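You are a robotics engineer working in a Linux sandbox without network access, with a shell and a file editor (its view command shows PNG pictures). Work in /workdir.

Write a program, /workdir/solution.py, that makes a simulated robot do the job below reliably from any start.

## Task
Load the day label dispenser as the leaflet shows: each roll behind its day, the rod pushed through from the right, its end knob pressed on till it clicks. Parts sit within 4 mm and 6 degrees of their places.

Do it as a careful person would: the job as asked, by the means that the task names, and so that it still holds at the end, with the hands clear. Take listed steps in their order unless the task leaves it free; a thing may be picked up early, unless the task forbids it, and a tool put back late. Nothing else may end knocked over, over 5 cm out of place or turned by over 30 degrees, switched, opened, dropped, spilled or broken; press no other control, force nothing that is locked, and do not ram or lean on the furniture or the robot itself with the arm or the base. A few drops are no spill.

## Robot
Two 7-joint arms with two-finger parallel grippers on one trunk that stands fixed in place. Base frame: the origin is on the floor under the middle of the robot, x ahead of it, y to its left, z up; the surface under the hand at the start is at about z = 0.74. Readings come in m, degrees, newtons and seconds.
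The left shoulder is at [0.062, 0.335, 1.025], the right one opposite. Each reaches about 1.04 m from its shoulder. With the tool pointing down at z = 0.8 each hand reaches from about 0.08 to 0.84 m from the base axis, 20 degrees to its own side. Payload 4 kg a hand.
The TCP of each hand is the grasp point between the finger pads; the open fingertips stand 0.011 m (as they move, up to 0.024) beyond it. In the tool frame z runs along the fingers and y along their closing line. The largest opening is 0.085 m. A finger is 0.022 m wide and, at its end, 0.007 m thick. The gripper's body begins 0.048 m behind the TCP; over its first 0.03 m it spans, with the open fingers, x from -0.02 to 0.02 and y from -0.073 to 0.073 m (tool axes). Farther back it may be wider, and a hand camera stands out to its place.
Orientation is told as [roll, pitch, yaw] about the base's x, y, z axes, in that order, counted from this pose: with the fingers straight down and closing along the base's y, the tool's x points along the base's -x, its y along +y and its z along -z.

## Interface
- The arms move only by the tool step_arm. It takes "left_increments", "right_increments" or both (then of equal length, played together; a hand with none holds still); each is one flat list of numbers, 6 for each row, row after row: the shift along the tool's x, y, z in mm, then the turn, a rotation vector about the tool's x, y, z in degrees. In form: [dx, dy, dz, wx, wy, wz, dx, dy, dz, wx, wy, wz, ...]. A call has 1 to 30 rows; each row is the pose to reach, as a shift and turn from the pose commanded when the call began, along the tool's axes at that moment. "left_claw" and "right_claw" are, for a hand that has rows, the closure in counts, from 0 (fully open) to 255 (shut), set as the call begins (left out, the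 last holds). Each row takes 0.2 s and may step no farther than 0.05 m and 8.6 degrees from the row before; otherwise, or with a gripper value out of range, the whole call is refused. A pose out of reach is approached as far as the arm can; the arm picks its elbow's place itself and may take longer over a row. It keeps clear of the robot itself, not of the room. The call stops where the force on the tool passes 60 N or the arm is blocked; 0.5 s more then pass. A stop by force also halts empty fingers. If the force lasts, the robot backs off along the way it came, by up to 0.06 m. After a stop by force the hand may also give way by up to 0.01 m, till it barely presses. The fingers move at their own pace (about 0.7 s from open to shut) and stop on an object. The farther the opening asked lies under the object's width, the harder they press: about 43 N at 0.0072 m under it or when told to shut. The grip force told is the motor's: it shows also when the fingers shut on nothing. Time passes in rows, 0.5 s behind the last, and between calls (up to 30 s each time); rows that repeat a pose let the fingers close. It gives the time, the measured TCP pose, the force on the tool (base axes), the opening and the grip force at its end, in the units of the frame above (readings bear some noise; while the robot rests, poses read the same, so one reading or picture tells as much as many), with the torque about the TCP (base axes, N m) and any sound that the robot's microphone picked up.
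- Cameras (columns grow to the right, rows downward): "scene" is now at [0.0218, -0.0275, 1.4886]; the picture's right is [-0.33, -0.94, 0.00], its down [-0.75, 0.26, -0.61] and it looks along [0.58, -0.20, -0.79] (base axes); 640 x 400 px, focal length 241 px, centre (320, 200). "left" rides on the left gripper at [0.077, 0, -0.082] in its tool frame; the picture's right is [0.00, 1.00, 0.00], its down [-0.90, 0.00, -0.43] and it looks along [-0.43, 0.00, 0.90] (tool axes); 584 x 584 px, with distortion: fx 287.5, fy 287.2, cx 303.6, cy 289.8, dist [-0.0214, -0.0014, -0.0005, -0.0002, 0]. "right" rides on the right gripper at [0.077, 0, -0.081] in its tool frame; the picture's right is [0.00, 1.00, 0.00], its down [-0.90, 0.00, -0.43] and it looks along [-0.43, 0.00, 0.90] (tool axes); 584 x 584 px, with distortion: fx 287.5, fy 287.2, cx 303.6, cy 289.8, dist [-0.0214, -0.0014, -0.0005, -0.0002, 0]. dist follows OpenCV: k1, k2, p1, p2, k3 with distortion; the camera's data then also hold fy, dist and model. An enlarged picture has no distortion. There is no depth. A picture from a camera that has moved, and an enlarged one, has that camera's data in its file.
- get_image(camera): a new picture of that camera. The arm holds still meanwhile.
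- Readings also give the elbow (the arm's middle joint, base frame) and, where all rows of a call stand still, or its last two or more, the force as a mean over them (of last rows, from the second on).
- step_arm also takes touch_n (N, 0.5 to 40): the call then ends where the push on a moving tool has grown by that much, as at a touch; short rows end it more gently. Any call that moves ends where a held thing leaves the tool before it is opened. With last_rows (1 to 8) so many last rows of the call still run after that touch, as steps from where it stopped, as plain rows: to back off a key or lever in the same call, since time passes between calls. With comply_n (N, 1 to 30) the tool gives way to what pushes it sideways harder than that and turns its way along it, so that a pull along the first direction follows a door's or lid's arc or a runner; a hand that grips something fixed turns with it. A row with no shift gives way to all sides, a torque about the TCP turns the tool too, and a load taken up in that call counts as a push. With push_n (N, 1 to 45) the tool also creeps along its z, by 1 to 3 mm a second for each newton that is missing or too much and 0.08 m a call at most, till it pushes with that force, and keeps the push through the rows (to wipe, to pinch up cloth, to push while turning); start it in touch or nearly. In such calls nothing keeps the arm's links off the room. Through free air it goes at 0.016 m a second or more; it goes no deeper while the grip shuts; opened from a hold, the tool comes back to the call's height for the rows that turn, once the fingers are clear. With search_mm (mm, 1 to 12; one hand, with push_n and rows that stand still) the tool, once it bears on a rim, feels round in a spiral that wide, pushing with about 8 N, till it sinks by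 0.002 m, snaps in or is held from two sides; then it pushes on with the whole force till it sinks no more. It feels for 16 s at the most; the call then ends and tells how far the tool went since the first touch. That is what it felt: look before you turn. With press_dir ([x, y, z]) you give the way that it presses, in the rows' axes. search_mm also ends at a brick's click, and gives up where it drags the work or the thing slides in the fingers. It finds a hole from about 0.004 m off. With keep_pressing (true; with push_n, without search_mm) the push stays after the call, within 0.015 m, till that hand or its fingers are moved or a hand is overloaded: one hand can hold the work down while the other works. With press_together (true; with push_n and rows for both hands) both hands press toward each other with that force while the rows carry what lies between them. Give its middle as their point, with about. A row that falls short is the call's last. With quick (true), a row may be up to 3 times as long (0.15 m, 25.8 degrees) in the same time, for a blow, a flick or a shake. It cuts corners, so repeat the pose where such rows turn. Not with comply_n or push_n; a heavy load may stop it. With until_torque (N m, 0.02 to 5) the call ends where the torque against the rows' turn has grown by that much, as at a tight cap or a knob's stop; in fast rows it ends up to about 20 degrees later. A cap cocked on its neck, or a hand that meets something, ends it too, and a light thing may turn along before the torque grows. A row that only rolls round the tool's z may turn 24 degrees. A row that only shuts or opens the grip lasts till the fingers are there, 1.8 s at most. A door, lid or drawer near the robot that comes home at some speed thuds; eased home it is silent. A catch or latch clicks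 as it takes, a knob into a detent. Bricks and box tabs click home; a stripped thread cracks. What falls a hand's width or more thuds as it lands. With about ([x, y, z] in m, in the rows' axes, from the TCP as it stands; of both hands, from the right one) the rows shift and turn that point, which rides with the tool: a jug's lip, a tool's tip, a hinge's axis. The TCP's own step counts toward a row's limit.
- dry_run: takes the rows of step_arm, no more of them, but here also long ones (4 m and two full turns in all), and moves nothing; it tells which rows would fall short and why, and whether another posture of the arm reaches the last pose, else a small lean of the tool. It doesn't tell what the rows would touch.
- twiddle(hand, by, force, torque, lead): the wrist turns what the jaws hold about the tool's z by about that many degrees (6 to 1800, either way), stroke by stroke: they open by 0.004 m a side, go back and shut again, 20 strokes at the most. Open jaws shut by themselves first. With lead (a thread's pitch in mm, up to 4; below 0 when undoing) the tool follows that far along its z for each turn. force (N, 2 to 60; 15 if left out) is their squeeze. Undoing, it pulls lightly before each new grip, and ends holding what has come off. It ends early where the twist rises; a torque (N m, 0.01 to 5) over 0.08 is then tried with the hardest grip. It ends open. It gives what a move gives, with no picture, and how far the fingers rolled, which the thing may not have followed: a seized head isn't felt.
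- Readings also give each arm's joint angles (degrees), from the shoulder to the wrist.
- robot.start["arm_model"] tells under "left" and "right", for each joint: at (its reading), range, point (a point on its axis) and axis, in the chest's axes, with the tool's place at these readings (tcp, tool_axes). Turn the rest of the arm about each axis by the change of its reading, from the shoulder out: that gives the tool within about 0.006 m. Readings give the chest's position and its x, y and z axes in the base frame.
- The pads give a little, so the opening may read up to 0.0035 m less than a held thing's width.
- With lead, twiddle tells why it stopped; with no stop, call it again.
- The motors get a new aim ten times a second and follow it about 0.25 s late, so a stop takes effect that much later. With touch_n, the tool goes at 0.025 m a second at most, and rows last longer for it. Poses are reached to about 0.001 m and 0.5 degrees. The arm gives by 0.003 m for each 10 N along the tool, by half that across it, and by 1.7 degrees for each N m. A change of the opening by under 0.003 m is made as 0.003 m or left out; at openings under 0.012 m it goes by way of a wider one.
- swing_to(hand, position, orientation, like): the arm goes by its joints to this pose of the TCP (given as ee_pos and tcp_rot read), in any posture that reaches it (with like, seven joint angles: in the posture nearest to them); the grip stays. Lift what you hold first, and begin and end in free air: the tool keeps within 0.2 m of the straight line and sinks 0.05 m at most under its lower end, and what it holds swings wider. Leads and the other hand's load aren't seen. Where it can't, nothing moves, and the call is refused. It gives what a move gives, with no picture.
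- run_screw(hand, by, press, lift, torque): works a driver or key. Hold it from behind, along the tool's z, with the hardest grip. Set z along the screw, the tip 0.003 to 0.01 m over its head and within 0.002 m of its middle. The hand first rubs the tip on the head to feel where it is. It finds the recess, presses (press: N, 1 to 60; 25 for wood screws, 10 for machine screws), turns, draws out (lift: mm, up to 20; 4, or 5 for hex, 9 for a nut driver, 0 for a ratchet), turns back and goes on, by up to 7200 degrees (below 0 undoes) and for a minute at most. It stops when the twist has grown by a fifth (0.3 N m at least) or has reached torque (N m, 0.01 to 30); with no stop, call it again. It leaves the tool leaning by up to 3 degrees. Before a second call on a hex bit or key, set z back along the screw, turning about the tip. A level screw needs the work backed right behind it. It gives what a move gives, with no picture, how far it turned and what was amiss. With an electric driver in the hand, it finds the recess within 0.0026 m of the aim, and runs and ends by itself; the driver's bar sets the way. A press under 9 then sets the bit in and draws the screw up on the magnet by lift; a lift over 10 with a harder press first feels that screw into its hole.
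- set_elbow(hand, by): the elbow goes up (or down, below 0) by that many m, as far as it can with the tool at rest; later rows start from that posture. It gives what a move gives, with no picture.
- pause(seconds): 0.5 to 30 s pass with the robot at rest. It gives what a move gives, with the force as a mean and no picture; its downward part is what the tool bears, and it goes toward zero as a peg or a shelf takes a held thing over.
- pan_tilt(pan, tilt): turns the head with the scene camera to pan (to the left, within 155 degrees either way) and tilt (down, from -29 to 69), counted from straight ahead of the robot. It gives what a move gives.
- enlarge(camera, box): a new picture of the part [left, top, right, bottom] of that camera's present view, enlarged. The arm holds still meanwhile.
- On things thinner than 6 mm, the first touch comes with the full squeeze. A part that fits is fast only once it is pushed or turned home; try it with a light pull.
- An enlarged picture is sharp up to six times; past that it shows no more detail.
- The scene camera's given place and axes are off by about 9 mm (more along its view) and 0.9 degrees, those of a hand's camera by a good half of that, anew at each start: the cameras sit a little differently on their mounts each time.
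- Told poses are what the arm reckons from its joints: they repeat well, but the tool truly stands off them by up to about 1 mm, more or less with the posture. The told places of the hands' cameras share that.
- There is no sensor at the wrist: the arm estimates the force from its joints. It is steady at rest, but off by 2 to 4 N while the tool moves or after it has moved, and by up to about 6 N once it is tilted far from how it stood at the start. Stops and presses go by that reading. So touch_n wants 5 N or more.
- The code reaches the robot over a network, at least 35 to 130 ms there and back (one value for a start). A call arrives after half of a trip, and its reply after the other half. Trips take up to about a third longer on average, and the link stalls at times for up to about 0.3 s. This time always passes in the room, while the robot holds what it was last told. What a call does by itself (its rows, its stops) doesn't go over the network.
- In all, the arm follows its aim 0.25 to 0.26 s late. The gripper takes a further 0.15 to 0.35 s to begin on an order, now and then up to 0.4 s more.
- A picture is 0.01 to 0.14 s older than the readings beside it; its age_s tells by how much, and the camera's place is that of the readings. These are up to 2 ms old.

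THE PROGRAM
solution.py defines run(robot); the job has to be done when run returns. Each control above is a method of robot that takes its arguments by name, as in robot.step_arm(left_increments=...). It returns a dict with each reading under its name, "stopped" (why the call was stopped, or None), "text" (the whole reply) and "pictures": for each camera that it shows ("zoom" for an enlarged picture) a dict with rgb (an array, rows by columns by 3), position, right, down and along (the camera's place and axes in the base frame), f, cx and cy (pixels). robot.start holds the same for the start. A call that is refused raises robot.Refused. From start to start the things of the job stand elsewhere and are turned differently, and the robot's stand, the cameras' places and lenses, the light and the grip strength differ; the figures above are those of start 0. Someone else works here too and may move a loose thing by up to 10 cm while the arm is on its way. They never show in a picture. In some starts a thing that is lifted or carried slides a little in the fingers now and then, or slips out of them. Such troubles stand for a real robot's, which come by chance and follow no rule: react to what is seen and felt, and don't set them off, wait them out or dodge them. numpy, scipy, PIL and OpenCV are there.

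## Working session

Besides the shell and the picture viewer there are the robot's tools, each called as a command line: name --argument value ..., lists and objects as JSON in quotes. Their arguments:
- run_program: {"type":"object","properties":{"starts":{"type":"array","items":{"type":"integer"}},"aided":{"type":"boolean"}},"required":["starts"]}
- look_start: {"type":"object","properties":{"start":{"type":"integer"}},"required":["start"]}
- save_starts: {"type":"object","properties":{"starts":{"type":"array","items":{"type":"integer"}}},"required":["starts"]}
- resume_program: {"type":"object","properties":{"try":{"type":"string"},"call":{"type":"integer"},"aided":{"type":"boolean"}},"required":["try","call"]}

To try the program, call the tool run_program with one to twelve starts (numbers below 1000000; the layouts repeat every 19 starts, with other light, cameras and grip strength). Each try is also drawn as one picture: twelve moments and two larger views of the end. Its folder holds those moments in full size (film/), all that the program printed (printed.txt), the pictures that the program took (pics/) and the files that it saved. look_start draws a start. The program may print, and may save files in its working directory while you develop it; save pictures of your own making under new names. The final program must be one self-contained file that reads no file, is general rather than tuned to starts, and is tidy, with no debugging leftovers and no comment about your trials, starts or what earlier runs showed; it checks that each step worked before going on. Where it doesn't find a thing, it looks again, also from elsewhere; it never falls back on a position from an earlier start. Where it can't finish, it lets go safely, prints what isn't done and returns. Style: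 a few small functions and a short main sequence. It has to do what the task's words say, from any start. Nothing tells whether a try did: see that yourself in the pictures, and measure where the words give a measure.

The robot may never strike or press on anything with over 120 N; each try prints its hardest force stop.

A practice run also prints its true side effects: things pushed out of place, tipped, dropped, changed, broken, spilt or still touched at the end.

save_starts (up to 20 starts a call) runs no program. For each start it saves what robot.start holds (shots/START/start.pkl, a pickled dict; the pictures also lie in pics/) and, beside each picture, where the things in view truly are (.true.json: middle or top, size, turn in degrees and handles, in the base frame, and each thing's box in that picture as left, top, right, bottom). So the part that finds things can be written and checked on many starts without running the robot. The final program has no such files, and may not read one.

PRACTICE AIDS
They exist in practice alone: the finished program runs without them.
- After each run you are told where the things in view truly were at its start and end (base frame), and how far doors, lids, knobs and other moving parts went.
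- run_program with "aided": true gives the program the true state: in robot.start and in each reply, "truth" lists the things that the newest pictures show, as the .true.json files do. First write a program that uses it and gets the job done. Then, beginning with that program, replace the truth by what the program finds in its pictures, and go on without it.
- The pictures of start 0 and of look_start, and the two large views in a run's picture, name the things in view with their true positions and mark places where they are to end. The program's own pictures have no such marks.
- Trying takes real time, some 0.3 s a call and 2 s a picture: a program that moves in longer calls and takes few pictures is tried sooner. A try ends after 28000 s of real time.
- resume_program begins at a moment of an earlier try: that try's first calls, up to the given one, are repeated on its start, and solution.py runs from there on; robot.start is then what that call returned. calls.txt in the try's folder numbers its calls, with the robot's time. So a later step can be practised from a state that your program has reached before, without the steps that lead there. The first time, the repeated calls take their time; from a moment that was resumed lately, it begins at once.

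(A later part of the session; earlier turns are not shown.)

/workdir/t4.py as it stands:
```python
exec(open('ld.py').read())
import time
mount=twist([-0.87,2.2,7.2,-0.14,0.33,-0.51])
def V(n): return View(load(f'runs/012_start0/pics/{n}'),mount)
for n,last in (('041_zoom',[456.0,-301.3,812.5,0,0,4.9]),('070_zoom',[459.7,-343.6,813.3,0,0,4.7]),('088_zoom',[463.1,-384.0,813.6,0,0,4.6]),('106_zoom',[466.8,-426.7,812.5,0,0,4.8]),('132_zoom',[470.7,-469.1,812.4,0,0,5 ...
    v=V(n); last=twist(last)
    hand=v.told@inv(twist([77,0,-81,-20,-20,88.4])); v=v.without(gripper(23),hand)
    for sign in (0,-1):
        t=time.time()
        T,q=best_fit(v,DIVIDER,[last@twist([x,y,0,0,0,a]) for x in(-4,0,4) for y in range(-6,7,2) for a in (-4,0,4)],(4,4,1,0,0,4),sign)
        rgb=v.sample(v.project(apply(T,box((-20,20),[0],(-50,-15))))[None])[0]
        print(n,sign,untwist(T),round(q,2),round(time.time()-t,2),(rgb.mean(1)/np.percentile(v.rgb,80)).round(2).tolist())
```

```bash
cd /workdir; ls; cat final.sh; cat mk.sh; cat dev/t4.py; wc -l dev/*.py
```

```text
__pycache__
cal4.pkl
cal4b.pkl
chk.py
col.py
dev
dev_old
dv.py
e1.py
e10.py
e11.py
e2.py
e3.py
e4.py
e5.py
e6.py
e7.py
e8.py
e9.py
e_x.py
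ed.py
ev.py
final.sh
final_18of19.py
final_31of31.py
g0.py
g1.py
g2.py
g3.py
jumps.py
k2.py
k3.py
k4.py
kend.py
lane.py
lay.py
ld.py
lg.py
lib0.py
log.txt
m1.py
m2.py
m3.py
mk.sh
mont.py
old
pic.py
pics
r1.py
r2.py
r3.py
r4.py
r5.py
r6.py
r7.py
r8.py
reach.py
runs
rv.py
s1.py
shots
solution.py
sp.py
start0
t.py
t1.py
t10.py
t11.py
t12.py
t13.py
t14.py
t15.py
t16.py
t17.py
t18.py
t2.py
t3.py
t4.py
t5.py
t6.py
t7.py
t8.py
t9.py
tab.py
top.py
tr.py
truth.txt
cd /workdir; cat dev/core.py dev/vis.py dev/hand.py dev/job.py | grep -vE "^\s*(log\(|_keep\(|_state\[)" > solution.py; python -m py_compile solution.py && wc -l solution.py
cd /workdir; cat dev/core.py dev/vis.py dev/hand.py dev/job.py dev/dbg.py $1 > solution.py; python -m py_compile solution.py && wc -l solution.py


def _mid(reply, name):
    return next((1000 * np.array(t['middle']) for t in reply.get('truth', []) if name in t['name']), None)


def run(robot):
    import glob, pickle
    clock = robot.start['clock']
    for name, call in RESUMES:
        t = [float(l.split()[1]) for l in open(f'/workdir/runs/{name}/calls.txt') if l.split()[0] == str(call)][0]
        if abs(t - clock) < 1.5:
            break
    files = [f for f in sorted(glob.glob(f'/workdir/runs/{name}/state*.pkl')) if int(f[-7:-4]) <= call]
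    job = _restore(_Spy(robot), files[-1])
    global fit_held_rod, push_through
    plain, push, kept = fit_held_rod, push_through, {}

    def fit_held_rod(view, tip, T):
        found = plain(view, tip, T)
        kept.update(view=view, tip=tip, T0=T, T=found[0], truth=robot.get_image(camera='right').get('truth'))
        return found

    def push_through(hand, seat, bush):
        kept.update(seat=seat, bush=bush, base=job.base, pose=hand.pose)
        for k in 'view', 'tip':
            kept[k] = dict(kept[k].__dict__) if not isinstance(kept[k], dict) else kept[k]
        pickle.dump(kept, open('rodcase.pkl', 'wb'))
        return push(hand, seat, bush)

    log('thread', thread(job, job.rod))
    let_go(job)


RESUMES = [('055_start2011', 335)]
   88 dev/core.py
   93 dev/dbg.py
   41 dev/drop.py
  395 dev/hand.py
  680 dev/job.py
  150 dev/job0.py
   23 dev/t.py
   25 dev/t2.py
   32 dev/t3.py
   35 dev/t4.py
  442 dev/vis.py
 2004 total
```

```bash
cd /workdir; cat dev/job.py
```

```text
# ---------------------------------------------------------------- finding the dispenser

# Offsets from the dispenser to look at from above
VIEWPOINTS = [(-10, -230), (-10, 200), (-150, 150), (100, -300), (100, 250), (-150, -300), (-50, 0), (-50, 450),
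              (-50, -480)]
# The x and y of the spot looked at, and the camera's distance, spin and lean
CALIBRATION = [(-50, 0, 320, 180, 0), (-50, 90, 240, 180, 0), (-50, -90, 240, 180, 0), (-50, 0, 260, 180, 28),
               (-160, 0, 220, 90, 0), (-50, 0, 260, 90, 28), (-50, 0, 330, 180, 0), (0, 0, 220, 270, 0),
               (-50, 0, 260, 270, 28)]


def overlook(job, first, only=None):
    """Yields a hand and its view from one high place after another, beginning over the first."""
    for place in [first[:2, 3]] + [job.base[:2, 3] + offset for offset in VIEWPOINTS]:
        spot = np.r_[place + job.dice.uniform(-25, 25, 2), TABLE]
        hand = only or job.nearest(spot)
        hand.hover(spot, 440, width=None if hand.part else 85)
        yield hand, hand.survey()


def seek_dispenser(job, only=None):
    for _, view in overlook(job, job.base, only):
        T, support = find_dispenser(view)
        log('seek D', support, T)
        if support > 0.65:
            job.base = on_table(T)
            return
    raise Unfinished("the dispenser is nowhere to be seen")


def see_strip(job, hand):
    seats = [apply(job.base @ part.seat, DIVIDER[0]) for part in job.dividers if part not in job.waiting]
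    return fit_strip(hand.survey(apply(job.base, STRIP_CORNERS)).without(seats), job.base)


def sight(job, hand, part):
    """Measures the dispenser with the hand that is to bring the part, turned as it will be then."""
    for _ in range(3):
        hand.alone().hover(apply(job.base, [-51, 0, 10]), 220, hand.spin(part) + heading(forward(job.base)))
        T, support = see_strip(job, hand)
        log('sight', hand.name, support, T)
        if support > (0.55 if apart(T, job.base) < 2 else 0.8):
            job.base = T
            return
        seek_dispenser(job, hand)
    raise Unfinished("the dispenser can't be measured")


def solve_mount(job, hand, views):
    """Finds the camera's mount and the dispenser's pose on which the views agree; tells whether they do."""
    fits = (fit_strip(view, job.base, (10, 10, 10, 1, 1, 3)) for view in views)
    fits = (found if found[1] > 0.9 else find_dispenser(view) for view, found in zip(views, fits))
    seen = [(view, view.project(apply(T, STRIP_CORNERS))) for view, (T, support) in zip(views, fits) if support > 0.85]

    def poses(v):
        return twist(v[:6]), job.base @ twist([*v[6:9], 0, 0, v[9]])

    def misses(v):
        mount, base = poses(v)
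        pixels = [(view.project(apply(base, STRIP_CORNERS), view.told @ mount) - uv).ravel() * 700 / view.f[0]
                  for view, uv in seen]
        return np.concatenate(pixels + [v[:6] / [5, 5, 8, 0.5, 0.5, 0.5], [base[2, 3] - TABLE]])

    result = least_squares(misses, np.zeros(10), loss="soft_l1")
    hand.mount, job.base = poses(result.x)
    log('mount', hand.name, result.x, len(seen), result.fun.std())
    return len(seen) > 5 and result.fun.std() < 2.5


def calibrate(job, hand):
    """Finds how the camera sits on the hand from views of the day strip."""
    for _ in range(2):
        views = []
        for x, y, distance, spin, lean in CALIBRATION:
            hand.hover(apply(job.base, [x, y, 10]), distance, spin, lean)
            views.append(hand.look(apply(job.base, STRIP_CORNERS), 20))
        solve_mount(job, hand, views)
        for view in views:
            view.pose = view.told @ hand.mount
        if solve_mount(job, hand, views):
            return
        seek_dispenser(job, hand)
    raise Unfinished(f"the {hand.name} camera can't be calibrated")


# ---------------------------------------------------------------- finding the parts

def spot_dividers(job, hand, view, parts):
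    """Looks into the stand; for dividers that have never left it, also from above either end."""
    nudges = [shift(x, y, 74) @ lean for x, y, lean in product((-14, -7, 0, 7), range(0, 42, 3), DIVIDER_LEANS)]
    for stand, along in product(find_stand(view), (0, -80, 80)):
        if along:
            if all(part.astray for part in parts):
                return
            hand.hover(apply(stand, [0, along, 0]), 400)
        close = hand.survey(apply(stand, box((-35, 35), (-145, 145), (0, 84))))
        for y in range(105, -148, -42):
            T, support = measure(close, job.dividers[0], [stand @ shift(y=y) @ nudge for nudge in nudges], LEVEL)
            log('divider', support, T)
            if parts and support > 0.7 and job.vacant(parts[0], T):
                part = parts.pop(0)
                part.pose, part.astray = T, False


def level_fits(hand, view, part, *heights):
    """Yields fits of a round part that lies level, at the height of its rest or at the other heights."""
    width, usual, yaws = {"rod": (24, 27, range(0, 360, 2)),
                          "knob": (24, 20, range(0, 360, 15))}.get(part.name, (48, 33.5, range(-90, 90, 15)))
    for height in (usual, *heights):
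        for spot in find_patches(likeness(plan(view, height), part.colour), width):
            spot = spot @ shift(z=height)
            T, _ = best_fit(view, part.bodies, [spot @ turn(z=yaw) for yaw in yaws], LEVEL)
            close = hand.survey(np.r_[part.corners(T), part.corners(spot)])
            if part.squat:
                guesses = [T] + nudged(spot, range(-12, 13, 4), range(-12, 13, 4), yaws)
            else:
                guesses = nudged(T, (-3, 0, 3), (-4, 0, 4), np.arange(-3, 3.1, 0.5))
            T, _ = best_fit(close, part.bodies, guesses, LEVEL)
            ends = [T, T @ turn(z=180)] if part.bodies is KNOB else [T]
            yield best(measure(close, part, [end], LEVEL) for end in ends)


def fallen_fits(job, hand, view, part):
    """Yields fits of a part that lies any way up."""
    for other in job.located():
        if part.squat and other.colour == part.colour:
            view = view.without(other.bodies, other.pose)
    for guesses in find_strays(view, part):
        close = hand.survey(part.corners(guesses[0]), 20)
        fits = (measure(close, part, [guess], FREE) for guess in guesses)
        fits = [(T, support) for T, support in fits if part.squat or abs(view.facing(T)) > 0.4]
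        if fits:
            yield best(fits)


def likeliest(job, view, part, fits):
    """The first sure fit, or else the best, among those that no other part accounts for."""
    found = []
    for T, support in fits:
        log('spot', part.name, support, T)
        if job.vacant(part, T) and (part.bodies is not ROLL or colour_at(view, T) == part.colour):
            found.append((T, support))
            if support > 0.86:
                break
    return best(found)


def study(job, hand, part, T):
    """Measures a fallen part from two sides."""
    middle, views = part.corners(T).mean(0), []
    ray = unit(middle - hand.pose[:3, 3])
    taller = [apply(other.pose, body) for other in job.located() for body in other.bodies
              if other.corners(other.pose)[:, 2].max() > middle[2] + 10]
    for aside in (-45, 45):
        hand.hover(middle + [0.5 * aside, aside, 0], 190)
        views.append(hand.survey(part.corners(T), 20).without(taller))
    return measure_fallen(views, part, T, ray)


def side_view(job, hand, T, margin):
    """A slanting view of the face of a divider at T, from the hand's own end of the dispenser."""
    slant = turn(z=heading(job.base) + 20 * hand.side) @ turn(x=-50 * hand.side) @ turn(z=180 + 90 * hand.side)
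    hand.travel(hand.facing(shift(*T[:3, 3]) @ slant, 330))
    return hand.look(apply(T, DIVIDER[0]), margin)


def spot_askew(job, part):
    """Notes where a divider is that has fallen into its slot, turned any way in its own plane."""
    seat = job.base @ part.seat
    view = side_view(job, job.right.alone(), seat, 60).without(END_WALL, job.base)
    middles = [seat @ shift(x, 0, z) for x in range(-9, 10, 3) for z in range(-33, -17, 3)]
    sectors = ([G @ turn(y=first + angle) @ shift(z=33) for G in middles for angle in range(0, 60, 5)]
               for first in range(0, 360, 60))
    fits = (measure(view, part, guesses, (3, 0.5, 3, 1, 5, 1)) for guesses in sectors)
    T, support = max(fits, key=lambda found: contrast(view, DIVIDER, found[0], 1, 0))
    log('askew', support, inv(seat) @ T)
    part.pose = T if support > 0.67 else None


def spot_resting(job, hand, view, parts):
    """Notes where those of the parts, all of one kind, are that sit on their rests."""
    beside = view.without(ENVELOPE, job.base)
    if parts[0].bodies is DIVIDER:
        spot_dividers(job, hand, beside, sorted(parts, key=lambda part: part.astray))
    else:
        for part in filter(lambda part: not part.astray, parts):
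            T, support = likeliest(job, view, part, level_fits(hand, beside, part))
            part.pose = upright(T) if support > 0.78 else None


def spot_stray(job, hand, view, part, skip_stand):
    """Notes where a part lies that has left its rest. The dark stand may hide the rod's head, or be taken for it."""
    if part is job.rod:
        beside = view.without(ENVELOPE, job.base).without(job.rests(job.dividers) if skip_stand else [])
        fits = level_fits(hand, beside, part, 11.5)
    else:
        fits = fallen_fits(job, hand, view.without(MARKINGS, job.base), part)
    T, support = likeliest(job, view, part, fits)
    if support > 0.6:
        T, support = study(job, hand, part, T)
        log('study', part.name, support, T)
        part.pose, part.astray = T if support > 0.68 else None, True


def seek(job, wanted):
    """Looks about until it knows where the wanted part is, and notes the others of its kind on the way."""
    first = forward(job.base) @ shift(*wanted.near) if wanted.seen is None else wanted.seen
    for tried, (hand, view) in enumerate(overlook(job, first)):
        missing = [part for part in job.waiting if part.bodies is wanted.bodies and part.pose is None]
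        spot_resting(job, hand, view, missing)
        if wanted.pose is None and (wanted.astray or tried > 3):
            spot_stray(job, hand, view, wanted, skip_stand=tried % 2)
        if wanted.pose is None and wanted.astray and wanted.bodies is DIVIDER and tried % 4 == 0:
            spot_askew(job, wanted)
        for part in missing:
            if part.home is None and not part.astray:
                part.home = part.pose
        if wanted.pose is not None:
            return
    raise Unfinished(f"the {wanted.name} is nowhere to be seen")


# ---------------------------------------------------------------- putting down and taking up

def clearing(job, hand):
    """The hand's pose that sets its part on the table where there is most room among the things."""
    corners, hulls = np.concatenate(job.rests(job.parts)), job.obstacles(hand.part)[1:]
    spots = [shift(*job.dice.choice(corners, 3).mean(0)[:2], TABLE + 10) @ turn(z=180) @ DOWN for _ in range(300)]
    T = min(spots, key=lambda T: (not hand.reaches(shift(z=40) @ T), overlap(T[None, :3, 3], hulls)))
    return shift(z=max(TABLE - hand.part.corners(T @ hand.held)[:, 2].min(), tips(hand.grip.width) - 10)) @ T


def berth(job, hand):
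    """The hand's pose that puts its part down: on its rest, or on the table if it was taken from elsewhere."""
    if hand.part is job.rod and job.rod.home is not None:
        return min((hand.holding(job.rod.home @ turn(y=angle)) for angle in range(0, 360, 3)), key=hand.strain)
    return clearing(job, hand) if hand.part.astray and hand.part is not job.rod else hand.grip.goal


def let_go(job):
    """Empties both hands."""
    for hand in sorted(job.hands, key=lambda hand: hand.part in job.waiting):
        with suppress(Slipped):
            if hand.part in job.waiting:
                goal = berth(job, hand.alone())
                if hand.travel(shift(z=40) @ goal):
                    hand.move(goal, step=5, touch_n=7)
            if hand.part:
                hand.release()


def all_grips(job, hand, part, T):
    """A hand's grips on the part; the unusual ones are worth less if the other hand can't finish the work."""
    grips = list(usual_grips(hand, part, T, job.base @ part.seat))
    if part.astray:
        detour = 0 if any(usual_grips(hand.other, part, T, job.base @ part.seat)) else 60
        grips += [replace(grip, cost=grip.cost + detour) for grip in other_grips(hand, part, T)]
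    return grips


def choose(job, part, failed):
    """The easiest grip on the part that has room and is unlike those that failed."""
    hulls, T = job.obstacles(part), part.pose if part.bodies is DIVIDER else upright(part.pose)
    grips = [grip for hand in job.hands for grip in all_grips(job, hand, part, T)]
    for grip in grips:
        grip.cost += grip.hand.strain(grip.goal) + norm(grip.goal[:3, 3] - grip.hand.shoulder) / 100
        grip.cost += 40 * sum(map(grip.resembles, failed))
    grips.sort(key=lambda grip: grip.cost)
    return next((grip for grip in grips if grip.cost < np.inf and grip.has_room(hulls)), None)


def refine(hand, part, T, slack):
    """Measures a part closely from the poise; a knob that lies the other way round doesn't count."""
    guesses = nudged(T, (0, -4, 4), (0, -2, 2, -4, 4, -6, 6), (0, -4, 4))
    if part.bodies is DIVIDER:
        guesses = [G @ lean for G in guesses for lean in DIVIDER_LEANS]
    view = hand.look(part.corners(T))
    T, support = measure(view, part, guesses, slack)
    return T, 0 if part.bodies is KNOB and hollow(view, T) else support


def take(job, part, grip):
    """From the poise, makes sure where a part on its rest is, and grips it."""
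    if not part.astray:
        T, support = refine(grip.hand, part, grip.T, (4, 4, 1, 0, 0, 4))
        log('hover', part.name, grip.hand.name, grip.width, grip.cost, support, T, inv(grip.T) @ T)
        if support < 0.7:
            for other in job.waiting:
                if other.bodies is part.bodies and other is not part:
                    other.pose = None
            return False
        grip.T = part.pose = T
    return grip.hand.seize(part, grip)


def way_out(job, part, normal):
    """The way to draw a divider that lies with that normal: down its slope and toward free room."""
    points, hulls = apply(part.pose, filled(DIVIDER)), job.obstacles(part)
    gain = 2 * normal + 0.2 * unit((job.base - part.pose)[:3, 3]) + job.dice.normal(0, 0.1, 3)
    inside = (np.abs(apply(inv(job.base), points.mean(0))[:2]) < (30, 107)).all()

    def merit(way):
        return gain @ way - sum(np.clip(overlap(points + far * way, hulls) / 6, 0, 1) for far in (8, 20, 40, 60))

    return max(((job.base @ turn(z=angle))[:3, 1] for angle in range(0, 360, 180 if inside else 10)), key=merit)


def dislodge(job, part):
    """Draws a divider that lies awkwardly into the open with the fingertips."""
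    normal = part.pose[:3, 1] * np.sign(part.pose[2, 1])
< truncated lines 313-327 >
...giver):
    """The easiest grip that the other hand has room for, and the giver's pose for it."""
    taker, own = giver.other, inv(giver.held)
    place = shift(min(job.base[0, 3], 600), np.clip(job.base[1, 3], -50, 50), TABLE + 165)
    place = place @ turn(z=job.dice.uniform(-15, 15))
    hulls = [ConvexHull(apply(own, body)) for body in gripper(giver.grip.width) + CAMERA]
    plans = []
    for grip in all_grips(job, taker, giver.part, np.eye(4)):
        T = place @ meeting(*[own, grip.goal][::giver.side])
        grip.cost += giver.strain(T @ own) + taker.strain(T @ grip.goal)
        grip.cost += 2 * abs(90 - between(own[:3, 2], grip.goal[:3, 2]))
        plans.append((grip, T @ own))
    plans.sort(key=lambda option: option[0].cost)
    return next(((grip, H) for grip, H in plans if grip.cost < np.inf and grip.has_room(hulls)), (None, None))


def pass_over(job, giver):
    """The other hand takes the part over in a better grip; gives the hand that holds it then."""
    taker, part = giver.other, giver.part
    giver.move(giver.raised(giver.pose))
    if giver.grip.width > 10:
        giver.adopt(*measure(giver.look(part.corners(giver.carried()), 20), part, giver.slides(), (3, 3, 3, 4, 4, 4)))
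    grip, offer = plan_pass(job, giver)
    log('pass', grip and (grip.cost, grip.width, grip.usual))
    if not (grip and giver.alone().travel(offer)):
        return giver
    grip.T = giver.carried() @ grip.T
    if not taker.poise(grip):
        return giver
    if part.squat:
        T, support = refine(taker, part, grip.T, FREE)
        grip.T = T if support > 0.75 else grip.T
    if not taker.seize(part, grip):
        return giver
    giver.release()
    return taker


def regrip(job, hand):
    """Lifts the part, and passes it to and fro till the grip is a usual one; gives the hand that holds it then."""
    part, grip = hand.part, hand.grip
    hand.move(shift(z=20) @ hand.pose, step=8)
    if part.bodies is DIVIDER or grip.width == part.width and abs(grip.H[1, 1]) < 0.5:
        for _ in range(3):
            hand = hand if hand.grip.usual else pass_over(job, hand)
    return hand


def pick(job, part):
    """Takes the part up in a usual grip and gives the hand that holds it, which has measured the dispenser."""
    failed, sighted = [], None
    for _ in range(9):
        if part.pose is None:
            seek(job, part)
        grip = choose(job, part, failed)
        log('choose', part.name, part.astray, grip and (grip.hand.name, grip.width, grip.cost), part.pose)
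        if grip and grip.usual and grip.hand is not sighted:
            sight(job, sighted := grip.hand, part)
        if grip and not grip.hand.alone().poise(grip):
            failed += [grip, grip]
            continue
        if grip and take(job, part, grip):
            hand = regrip(job, grip.hand)
            if hand.grip.usual:
                if hand is not sighted:
                    sight(job, hand, part)
                return hand
            let_go(job)
        else:
            failed += [grip] if grip else []
            if part.bodies is DIVIDER and abs(part.pose[2, 1]) > 0.7:
                dislodge(job, part)
        part.lose()
    raise Unfinished(f"the {part.name} can't be picked up")


# ---------------------------------------------------------------- the dispenser's stance

def hold_case(job, hand, y, *goals):
    """Grips the dispenser across its walls, so that the arm also reaches it at the goals."""
    ways = (shift(0, y, 20) @ across(hand, 74, 0, tilt=tilt) for tilt in (0, 10, 20, 30))
    H = min(ways, key=lambda H: min(max(hand.strain(T @ H) for T in (job.base, *goals)), 999 + H[2, 2]))
    grip = Grip(hand, job.base, H, 74, 85)
    return hand.poise(grip) and hand.seize(job.case, grip)


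def turn_case(job, hand, goal):
    """Lifts the dispenser, and sets it down at the goal."""
    if hold_case(job, hand, 0, goal):
        if abs(heading(job.base)) > 90:
            hand.cross(hand.holding(shift(z=30) @ goal), step=10)
        else:
            hand.move(*(hand.holding(shift(z=8) @ T) for T in (job.base, goal)), step=4)
        hand.feed(goal, DOWN[:3, 2], 2)
        job.base = on_table(hand.carried())
        hand.release()


def align(job):
    """Has the dispenser face the robot, and stand so that the rod's own rest is out of the rod's way."""
    saddles = apply(job.rod.pose, [[0, 40, 0], [0, 207, 0]])

    def clear(T, margin):
        return all(abs(x) > margin or not -430 < y < -110 for x, y, _ in apply(inv(T), saddles))

    for _ in range(3):
        if clear(job.base, 33) and abs(heading(job.base)) <= 90:
            return
        goals = [forward(job.base) @ turn(z=angle) for angle in sorted(range(-24, 25), key=lambda a: abs(a) + a / 2)]
        hand = job.nearest(job.base[:3, 3])
        sight(job, hand, job.case)
        with suppress(Slipped):
            turn_case(job, hand, next((T for T in goals if clear(T, 38)), goals[0]))
        sight(job, hand, job.case)
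        log('align', job.base)


# ---------------------------------------------------------------- putting the parts in

# Where to try next when a part meets a rim
HOPS = sorted(product((0, -1.3, 1.3), repeat=2), key=norm) + [(0, -2.6), (2.6, 0), (0, 2.6), (-2.6, 0)]


def regard_divider(job, hand, doubt):
    """Measures a held divider edge-on; in doubt the other hand's camera looks at its face first."""
    T = hand.carried()
    view = hand.look(apply(T, DIVIDER_EDGE[0]), 30)
    found, support = fit_held_divider(view, T)
    if doubt or support < 0.7 or apart(found, T) > 1.3:
        log('doubt', support, inv(T) @ found)
        face = side_view(job, hand.other, T, 30)
        hand.adopt(*measure(face, hand.part, hand.slides(), (4, 0.3, 4, 0.3, 5, 0.3)))
        hand.other.park()
        found, support = fit_held_divider(view, hand.carried())
    return hand.adopt(found, support) or doubt


def regard(job, hand, doubt=False):
    """Measures how the part sits in the fingers; tells whether that is known well enough to go on."""
    if hand.part.bodies is DIVIDER:
        return regard_divider(job, hand, doubt)
    hand.held = DOWN @ upright(DOWN @ hand.held)
    T = hand.carried()
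    view = hand.look(hand.part.corners(T), 15)
    if hand.part is job.rod:
        return hand.adopt(*fit_held_rod(view, hand.look(apply(T, [[0, 253, 0]]), 40), T))
    return hand.adopt(*measure(view, hand.part, hand.slides(), (0.5, 4, 4, 4, 0, 0.5)))


def seat_for(job, hand, *also):
    """Where the held part belongs, a round one rolled about its axis as the reach asks, there and at other poses."""
    part, seat = hand.part, job.base @ hand.part.seat
    if part.bodies is DIVIDER:
        return seat
    wanted = seat @ grasp(hand, part, least_lean(hand, part, seat, *also))
    return seat @ turn(y=untwist(inv(seat) @ wanted @ hand.held)[4])


def sees_seated(job, hand, part):
    seat = job.base @ part.seat
    aside, heights, slack = (-15, (0, 10, 20), 4) if part.bodies is DIVIDER else (0, [0], 0)
    hand.hover(apply(seat, [-20, aside, 0]), 150, hand.spin(part) + heading(job.base))
    view = hand.look(part.corners(seat), 20)
    guesses = [seat @ shift(*offset) for offset in product((0, -3, 3), (0, -1.5, 1.5), heights)]
    T, support = measure(view, part, guesses, (3, 2, slack, 2, 0, 2))
    log('check', part.name, support, inv(seat) @ T)
    return support > 0.55 and apart(T, seat) < 5 and (part.bodies is not ROLL or printed(view, T))


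def in_place(job, part):
    """Looks whether a part sits where it belongs, with the farther hand too if the nearer doesn't see it there."""
    hands = sorted(job.hands, key=lambda hand: apart(hand.pose, job.base @ part.seat))
    return any(sees_seated(job, hand.alone(), part) for hand in hands)


def lower(job, hand):
    """Feels for the mouth of the slot or bay, and lets the part down into it."""
    part, down, seat = hand.part, DOWN[:3, 2], seat_for(job, hand)
    above, entry, enough = (25, 15, 10) if part.bodies is DIVIDER else (82, 68, 45)
    if part.bodies is ROLL:
        fingertips = apply(inv(job.base) @ hand.holding(seat), box((-11, 11), (-32, 32), [tips(part.width)]))
        seat = shift(z=max(32.5 - fingertips[:, 2].min(), 0)) @ seat
    hand.move(hand.holding(shift(z=above + 12) @ seat), step=15)
    hand.feed(shift(z=above) @ seat, down, 4)
    for hop in HOPS:
        aim = shift(*job.base[:3, :2] @ hop) @ seat
        hand.move(hand.holding(shift(z=above) @ aim))
        short = hand.feed(shift(z=entry) @ aim, down, 2)
        log('hop', hop, short)
        if short < 2:
            return hand.feed(aim, down, 4) < enough
    return False


def load(job, part):
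    """Puts a divider into its slot or a roll into its bay."""
    hand, above = pick(job, part), shift(z=50 if part.bodies is DIVIDER else 92)
    for tried in range(3):
        there = hand.travel(hand.holding(above @ seat_for(job, hand)))
        T, support = see_strip(job, hand)
        log('strip', support, inv(job.base) @ T)
        if tried or support < 0.5 or apart(T, job.base) > 3:
            sight(job, hand, part)
            there = hand.travel(hand.holding(above @ seat_for(job, hand)))
        if there and regard(job, hand, tried or part.astray) and lower(job, hand):
            hand.release()
            return


def push_through(hand, seat, bush):
    """Feeds the rod in, steering its tip about the bush where it catches; draws it out again if it doesn't go home."""
    way = bush[:3, 1]
    outside = hand.holding(shift(*-248 * way) @ seat)
    hand.move(outside, step=10)
    short = 228 + hand.feed(shift(*-228 * way) @ seat, way, 1.5)
    for x, z in HOPS:
        inside = max(240 - short, 60)
        steered = bush @ turn(x=np.degrees(z / inside), z=np.degrees(x / inside)) @ inv(bush)
        if x or z:
            hand.move(hand.holding(steered @ shift(*-(short + 9) * way) @ seat), step=5)
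        short = hand.feed(steered @ seat, way, 4)
        log('rod', (x, z), short)
        if short < 2:
            hand.move(shift(*14 * way) @ hand.pose, step=2, touch_n=6)
            log('home', inv(seat) @ hand.carried())
            hand.release()
            return True
    hand.move(outside, step=10)
    return False


def thread(job, rod):
    """Pushes the rod through from the right, while the left hand holds the dispenser."""
    hand = pick(job, rod)
    standoff = shift(*job.base[:3, :3] @ [24, -270, 10])
    lane = standoff @ job.base @ rod.seat
    there = hand.travel(hand.holding(standoff @ seat_for(job, hand, lane)))
    if not (there and hold_case(job, job.left, 113) and regard(job, hand)):
        return False
    expected = job.base @ shift(0, -113, 38)
    guesses = [expected @ shift(x, 0, z) for x in range(-9, 10, 3) for z in range(-6, 7, 3)]
    bush, support = best_fit(hand.survey(apply(expected, BUSH[0]), 15), BUSH, guesses, (3, 0, 3, 0, 0, 0), 1)
    log('bush', support, inv(expected) @ bush)
    return support >= 0.6 and push_through(hand, shift(*(bush - expected)[:3, 3]) @ seat_for(job, hand, lane), bush)


def pinch(job, way, distance):
    """Moves the left hand along the way, and the right hand against it."""
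    rows = {hand.name + "_increments": [*map(float, way @ hand.pose[:3, :3] * hand.side * distance), 0, 0, 0]
            for hand in job.hands}
    reply = job.robot.step_arm(**rows)
    for hand in job.hands:
        hand.read(reply)


def press_on(job, hand, way):
    """Feels for the rod's end with the knob, squeezes the two together till the knob clicks, then eases off."""
    for x, z in HOPS:
        aim = shift(*job.base[:3, :3] @ [x, 0, z]) @ seat_for(job, hand)
        hand.move(hand.holding(shift(*-20 * way) @ aim), step=5)
        if hand.feed(aim, way, 1.5) < 8:
            steps = 0
            while steps < 25 and -hand.force @ way < 40 and not hand.clicked():
                pinch(job, way, 1.5)
                steps += 1
            log('press', (x, z), steps, hand.force @ way, hand.clicked())
            while steps and -hand.force @ way > 3:
                pinch(job, way, -1.5)
                steps -= 1
            return


def cap(job, knob):
    """Presses the knob on from the left, while the shut right hand backs the rod."""
    hand, way, head = pick(job, knob), -job.base[:3, 1], job.base @ job.rod.seat
    behind = head @ across(job.right, 0, 5, 25, least_lean(job.right, job.rod, head), 25)
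    outside = hand.holding(shift(*-30 * way) @ seat_for(job, hand))
    if not (hand.travel(outside) and job.right.travel(shift(*25 * way) @ behind, width=0)):
        return False
    job.right.move(behind, step=3, touch_n=7)
    log('behind', inv(behind) @ job.right.pose)
    hand.heard = ""
    if regard(job, hand):
        press_on(job, hand, way)
    if hand.clicked():
        hand.release()
    else:
        hand.move(outside, step=5)
    job.right.move(shift(*15 * way) @ behind, step=5)
    sight(job, hand, knob)
    return hand.clicked() and in_place(job, knob)


# ---------------------------------------------------------------- the sequence

def prepare(job):
    """Finds the dispenser, calibrates both hands' cameras on it, and finds all the parts."""
    T, support = best(find_dispenser(View(job.robot.start["pictures"][hand.name])) for hand in job.hands)
    for hand in job.hands:
        hand.unwind()
    if support > 0.65:
        job.base = on_table(T)
    else:
        seek_dispenser(job)
    for hand in job.hands:
        calibrate(job, hand.alone())
    for part in [job.rod] + job.dividers + job.rolls + [job.knob]:
        if part.pose is None:
            seek(job, part)


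def install(job, part, step):
    """Repeats a step until its part is in place; a divider or roll that falls may fall into its place, too."""
    for _ in range(6):
        done = False
        with suppress(Slipped):
            done = step(job, part)
        let_go(job)
        if done or step is load and in_place(job, part):
            part.pose = job.base @ part.seat
            job.waiting.remove(part)
            return
        part.lose()
    raise Unfinished(f"the {part.name} doesn't go into its place")


def install_all(job, parts, step):
    """A part that is hidden or hemmed in gets a second chance when the others of its kind are out of its way."""
    for part in parts:
        with suppress(Unfinished):
            install(job, part, step)
        let_go(job)
        _keep(job)
    for part in parts:
        if part in job.waiting:
            install(job, part, step)


def run(robot):
    job = Job(robot)
    _state['job'] = job
    try:
        prepare(job)
        align(job)
        _keep(job)
        install_all(job, job.dividers, load)
        install_all(job, job.rolls, load)
        install_all(job, [job.rod], thread)
        install_all(job, [job.knob], cap)
    except Unfinished as reason:
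        let_go(job)
        print(f"Stopped: {reason}. Not in place: {', '.join(part.name for part in job.waiting)}.")
    for hand in job.hands:
        hand.park()
```

```bash
cd /workdir; sed -i "s/('055_start2011', 335)/('055_start2011', 328)/" dev/t4.py; sh mk.sh dev/t4.py; cat dev/dbg.py; sed -n 320,375p runs/055_start2011/calls.txt | cut -c1-150
```

```text
1733 solution.py


# ---- development only
_state = {'reply': None, 'n': 0}


def _fmt(v):
    if isinstance(v, np.ndarray) and v.shape == (4, 4):
        return _fmt(untwist(v))
    if isinstance(v, (np.ndarray, list, tuple)):
        return '[' + ' '.join(_fmt(x) for x in v) + ']'
    if isinstance(v, (float, np.floating)):
        return f'{v:.2f}' if abs(v) < 1.5 else f'{v:.1f}'
    return str(v)


_logfile = open('log.txt', 'w')


def log(*a):
    print(_state['n'], *map(_fmt, a), file=_logfile, flush=True)


class _Spy:
    def __init__(self, robot):
        self.robot, self.start, self.Refused = robot, robot.start, robot.Refused
        self.last = {}

    def __getattr__(self, name):
        def call(**k):
            r = getattr(self.robot, name)(**k)
            _state['n'] += 1
            if r.get('stopped') and ('touch_n' not in k or 'touch' not in r['stopped'] and 'force' not in r['stopped']):
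                log('STOP', name, r['stopped'][:200])
            for line in r['text'].splitlines():
                if any(w in line.lower() for w in ('sound', 'click', 'thud', 'heard')):
                    log('SOUND', line[:200])
            _watch(r)
            if name in ('enlarge', 'get_image') and r.get('truth'):
                print(_state['n'], [(t['name'], t['centre'], t['yaw'], t['tilt']) for t in r['truth']], file=_truthfile, flush=True)
            return r
        return call


_truthfile = open('truth.txt', 'w')
_run = run


def run(robot):
    _run(_Spy(robot))


def _keep(job):
    import pickle
    state = dict(base=job.base, mounts=[h.mount for h in job.hands], poses=[p.pose for p in job.parts],
                 waiting=[job.parts.index(p) for p in job.waiting], homes=[p.home for p in job.parts])
    pickle.dump(state, open(f"state{_state['n']:03d}.pkl", 'wb'))


def _restore(robot, path):
    import pickle
    state = pickle.load(open(path, 'rb'))
    job = _state['job'] = Job(robot)
    job.base, job.waiting = state['base'], [job.parts[i] for i in state['waiting']]
    for h, m in zip(job.hands, state['mounts']):
        h.mount = m
    for p, T in zip(job.parts, state['poses']):
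        p.pose = T
    for p, T, r in zip(job.parts, state.get('homes', state['poses']), state.get('rests', [None] * 15)):
        p.home = T
        if r is not None:
            old = box((-39, 39), (-25, 25), (-74, -52)) if p in job.dividers else p.rest[0] if p is not job.rod else box((-18, 18), (20, 227), (-27, -12))
            p.home = np.r_[np.linalg.lstsq(np.c_[old, np.ones(8)], r, rcond=None)[0].T, [[0, 0, 0, 1]]]
    return job


def _watch(r):
    job = _state.get('job')
    for hand in job.hands if job and r.get('truth') and 'left_ee_pos' in r else ():
        if hand.part:
            probe = copy(hand)
            probe.read(r)
            T = probe.pose @ hand.held
            mid = apply(T, [0, 0, -28] if hand.part.bodies is DIVIDER else [0, 120, 0] if hand.part.bodies is ROD else [0, 0, 0])
            kind = {'divider': 'roll divider', 'rod': 'dispenser rod', 'dispenser': 'xx'}.get(hand.part.name.split()[0], hand.part.name.lower().split()[0])
            near = [t for t in r['truth'] if kind in t['name'] and 'pad' not in t['name'] and 'rest' not in t['name']]
            if near:
                t = min(near, key=lambda t: norm(1000 * np.array(t['centre']) - mid))
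                off = 1000 * np.array(t['centre']) - mid
                last = _state.get(hand.name, np.zeros(3))
                if norm(off) > 4 and norm(off - last) > 3:
                    log('TRUE', hand.part.name, 'off', off, 'at', 1000 * np.array(t['centre']), t['yaw'], t['tilt'], probe.opening)
                _state[hand.name] = off
320 476.5 s step_arm
321 477.7 s step_arm
322 478.4 s step_arm
323 480.6 s step_arm
324 484.7 s step_arm
325 485.9 s step_arm
326 487.2 s step_arm
327 488.6 s step_arm
328 488.6 s enlarge
329 495.0 s step_arm
330 499.1 s step_arm
331 499.1 s enlarge
332 504.8 s step_arm
333 504.9 s enlarge
334 506.1 s step_arm
335 508.1 s step_arm
336 509.9 s step_arm
337 511.1 s step_arm
338 513.8 s step_arm
339 519.0 s step_arm
340 519.7 s step_arm
341 521.7 s step_arm
342 523.3 s step_arm
343 523.4 s enlarge
344 523.5 s enlarge
345 523.9 s enlarge
346 525.5 s step_arm
347 529.0 s step_arm
348 530.7 s step_arm
349 532.1 s step_arm
350 533.2 s step_arm
351 535.0 s step_arm
352 536.3 s step_arm
353 537.5 s step_arm
354 539.3 s step_arm
355 540.6 s step_arm
356 541.7 s step_arm
357 543.4 s step_arm
358 544.7 s step_arm
359 545.9 s step_arm
360 547.4 s step_arm
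361 554.0 s step_arm
362 560.3 s step_arm
363 562.5 s step_arm
364 563.5 s step_arm
365 564.8 s step_arm
366 566.0 s step_arm
367 567.3 s step_arm
368 571.5 s step_arm
369 573.8 s step_arm
370 573.8 s enlarge
371 576.7 s step_arm
372 576.8 s enlarge
373 578.1 s step_arm
374 580.4 s step_arm
375 582.2 s step_arm
```

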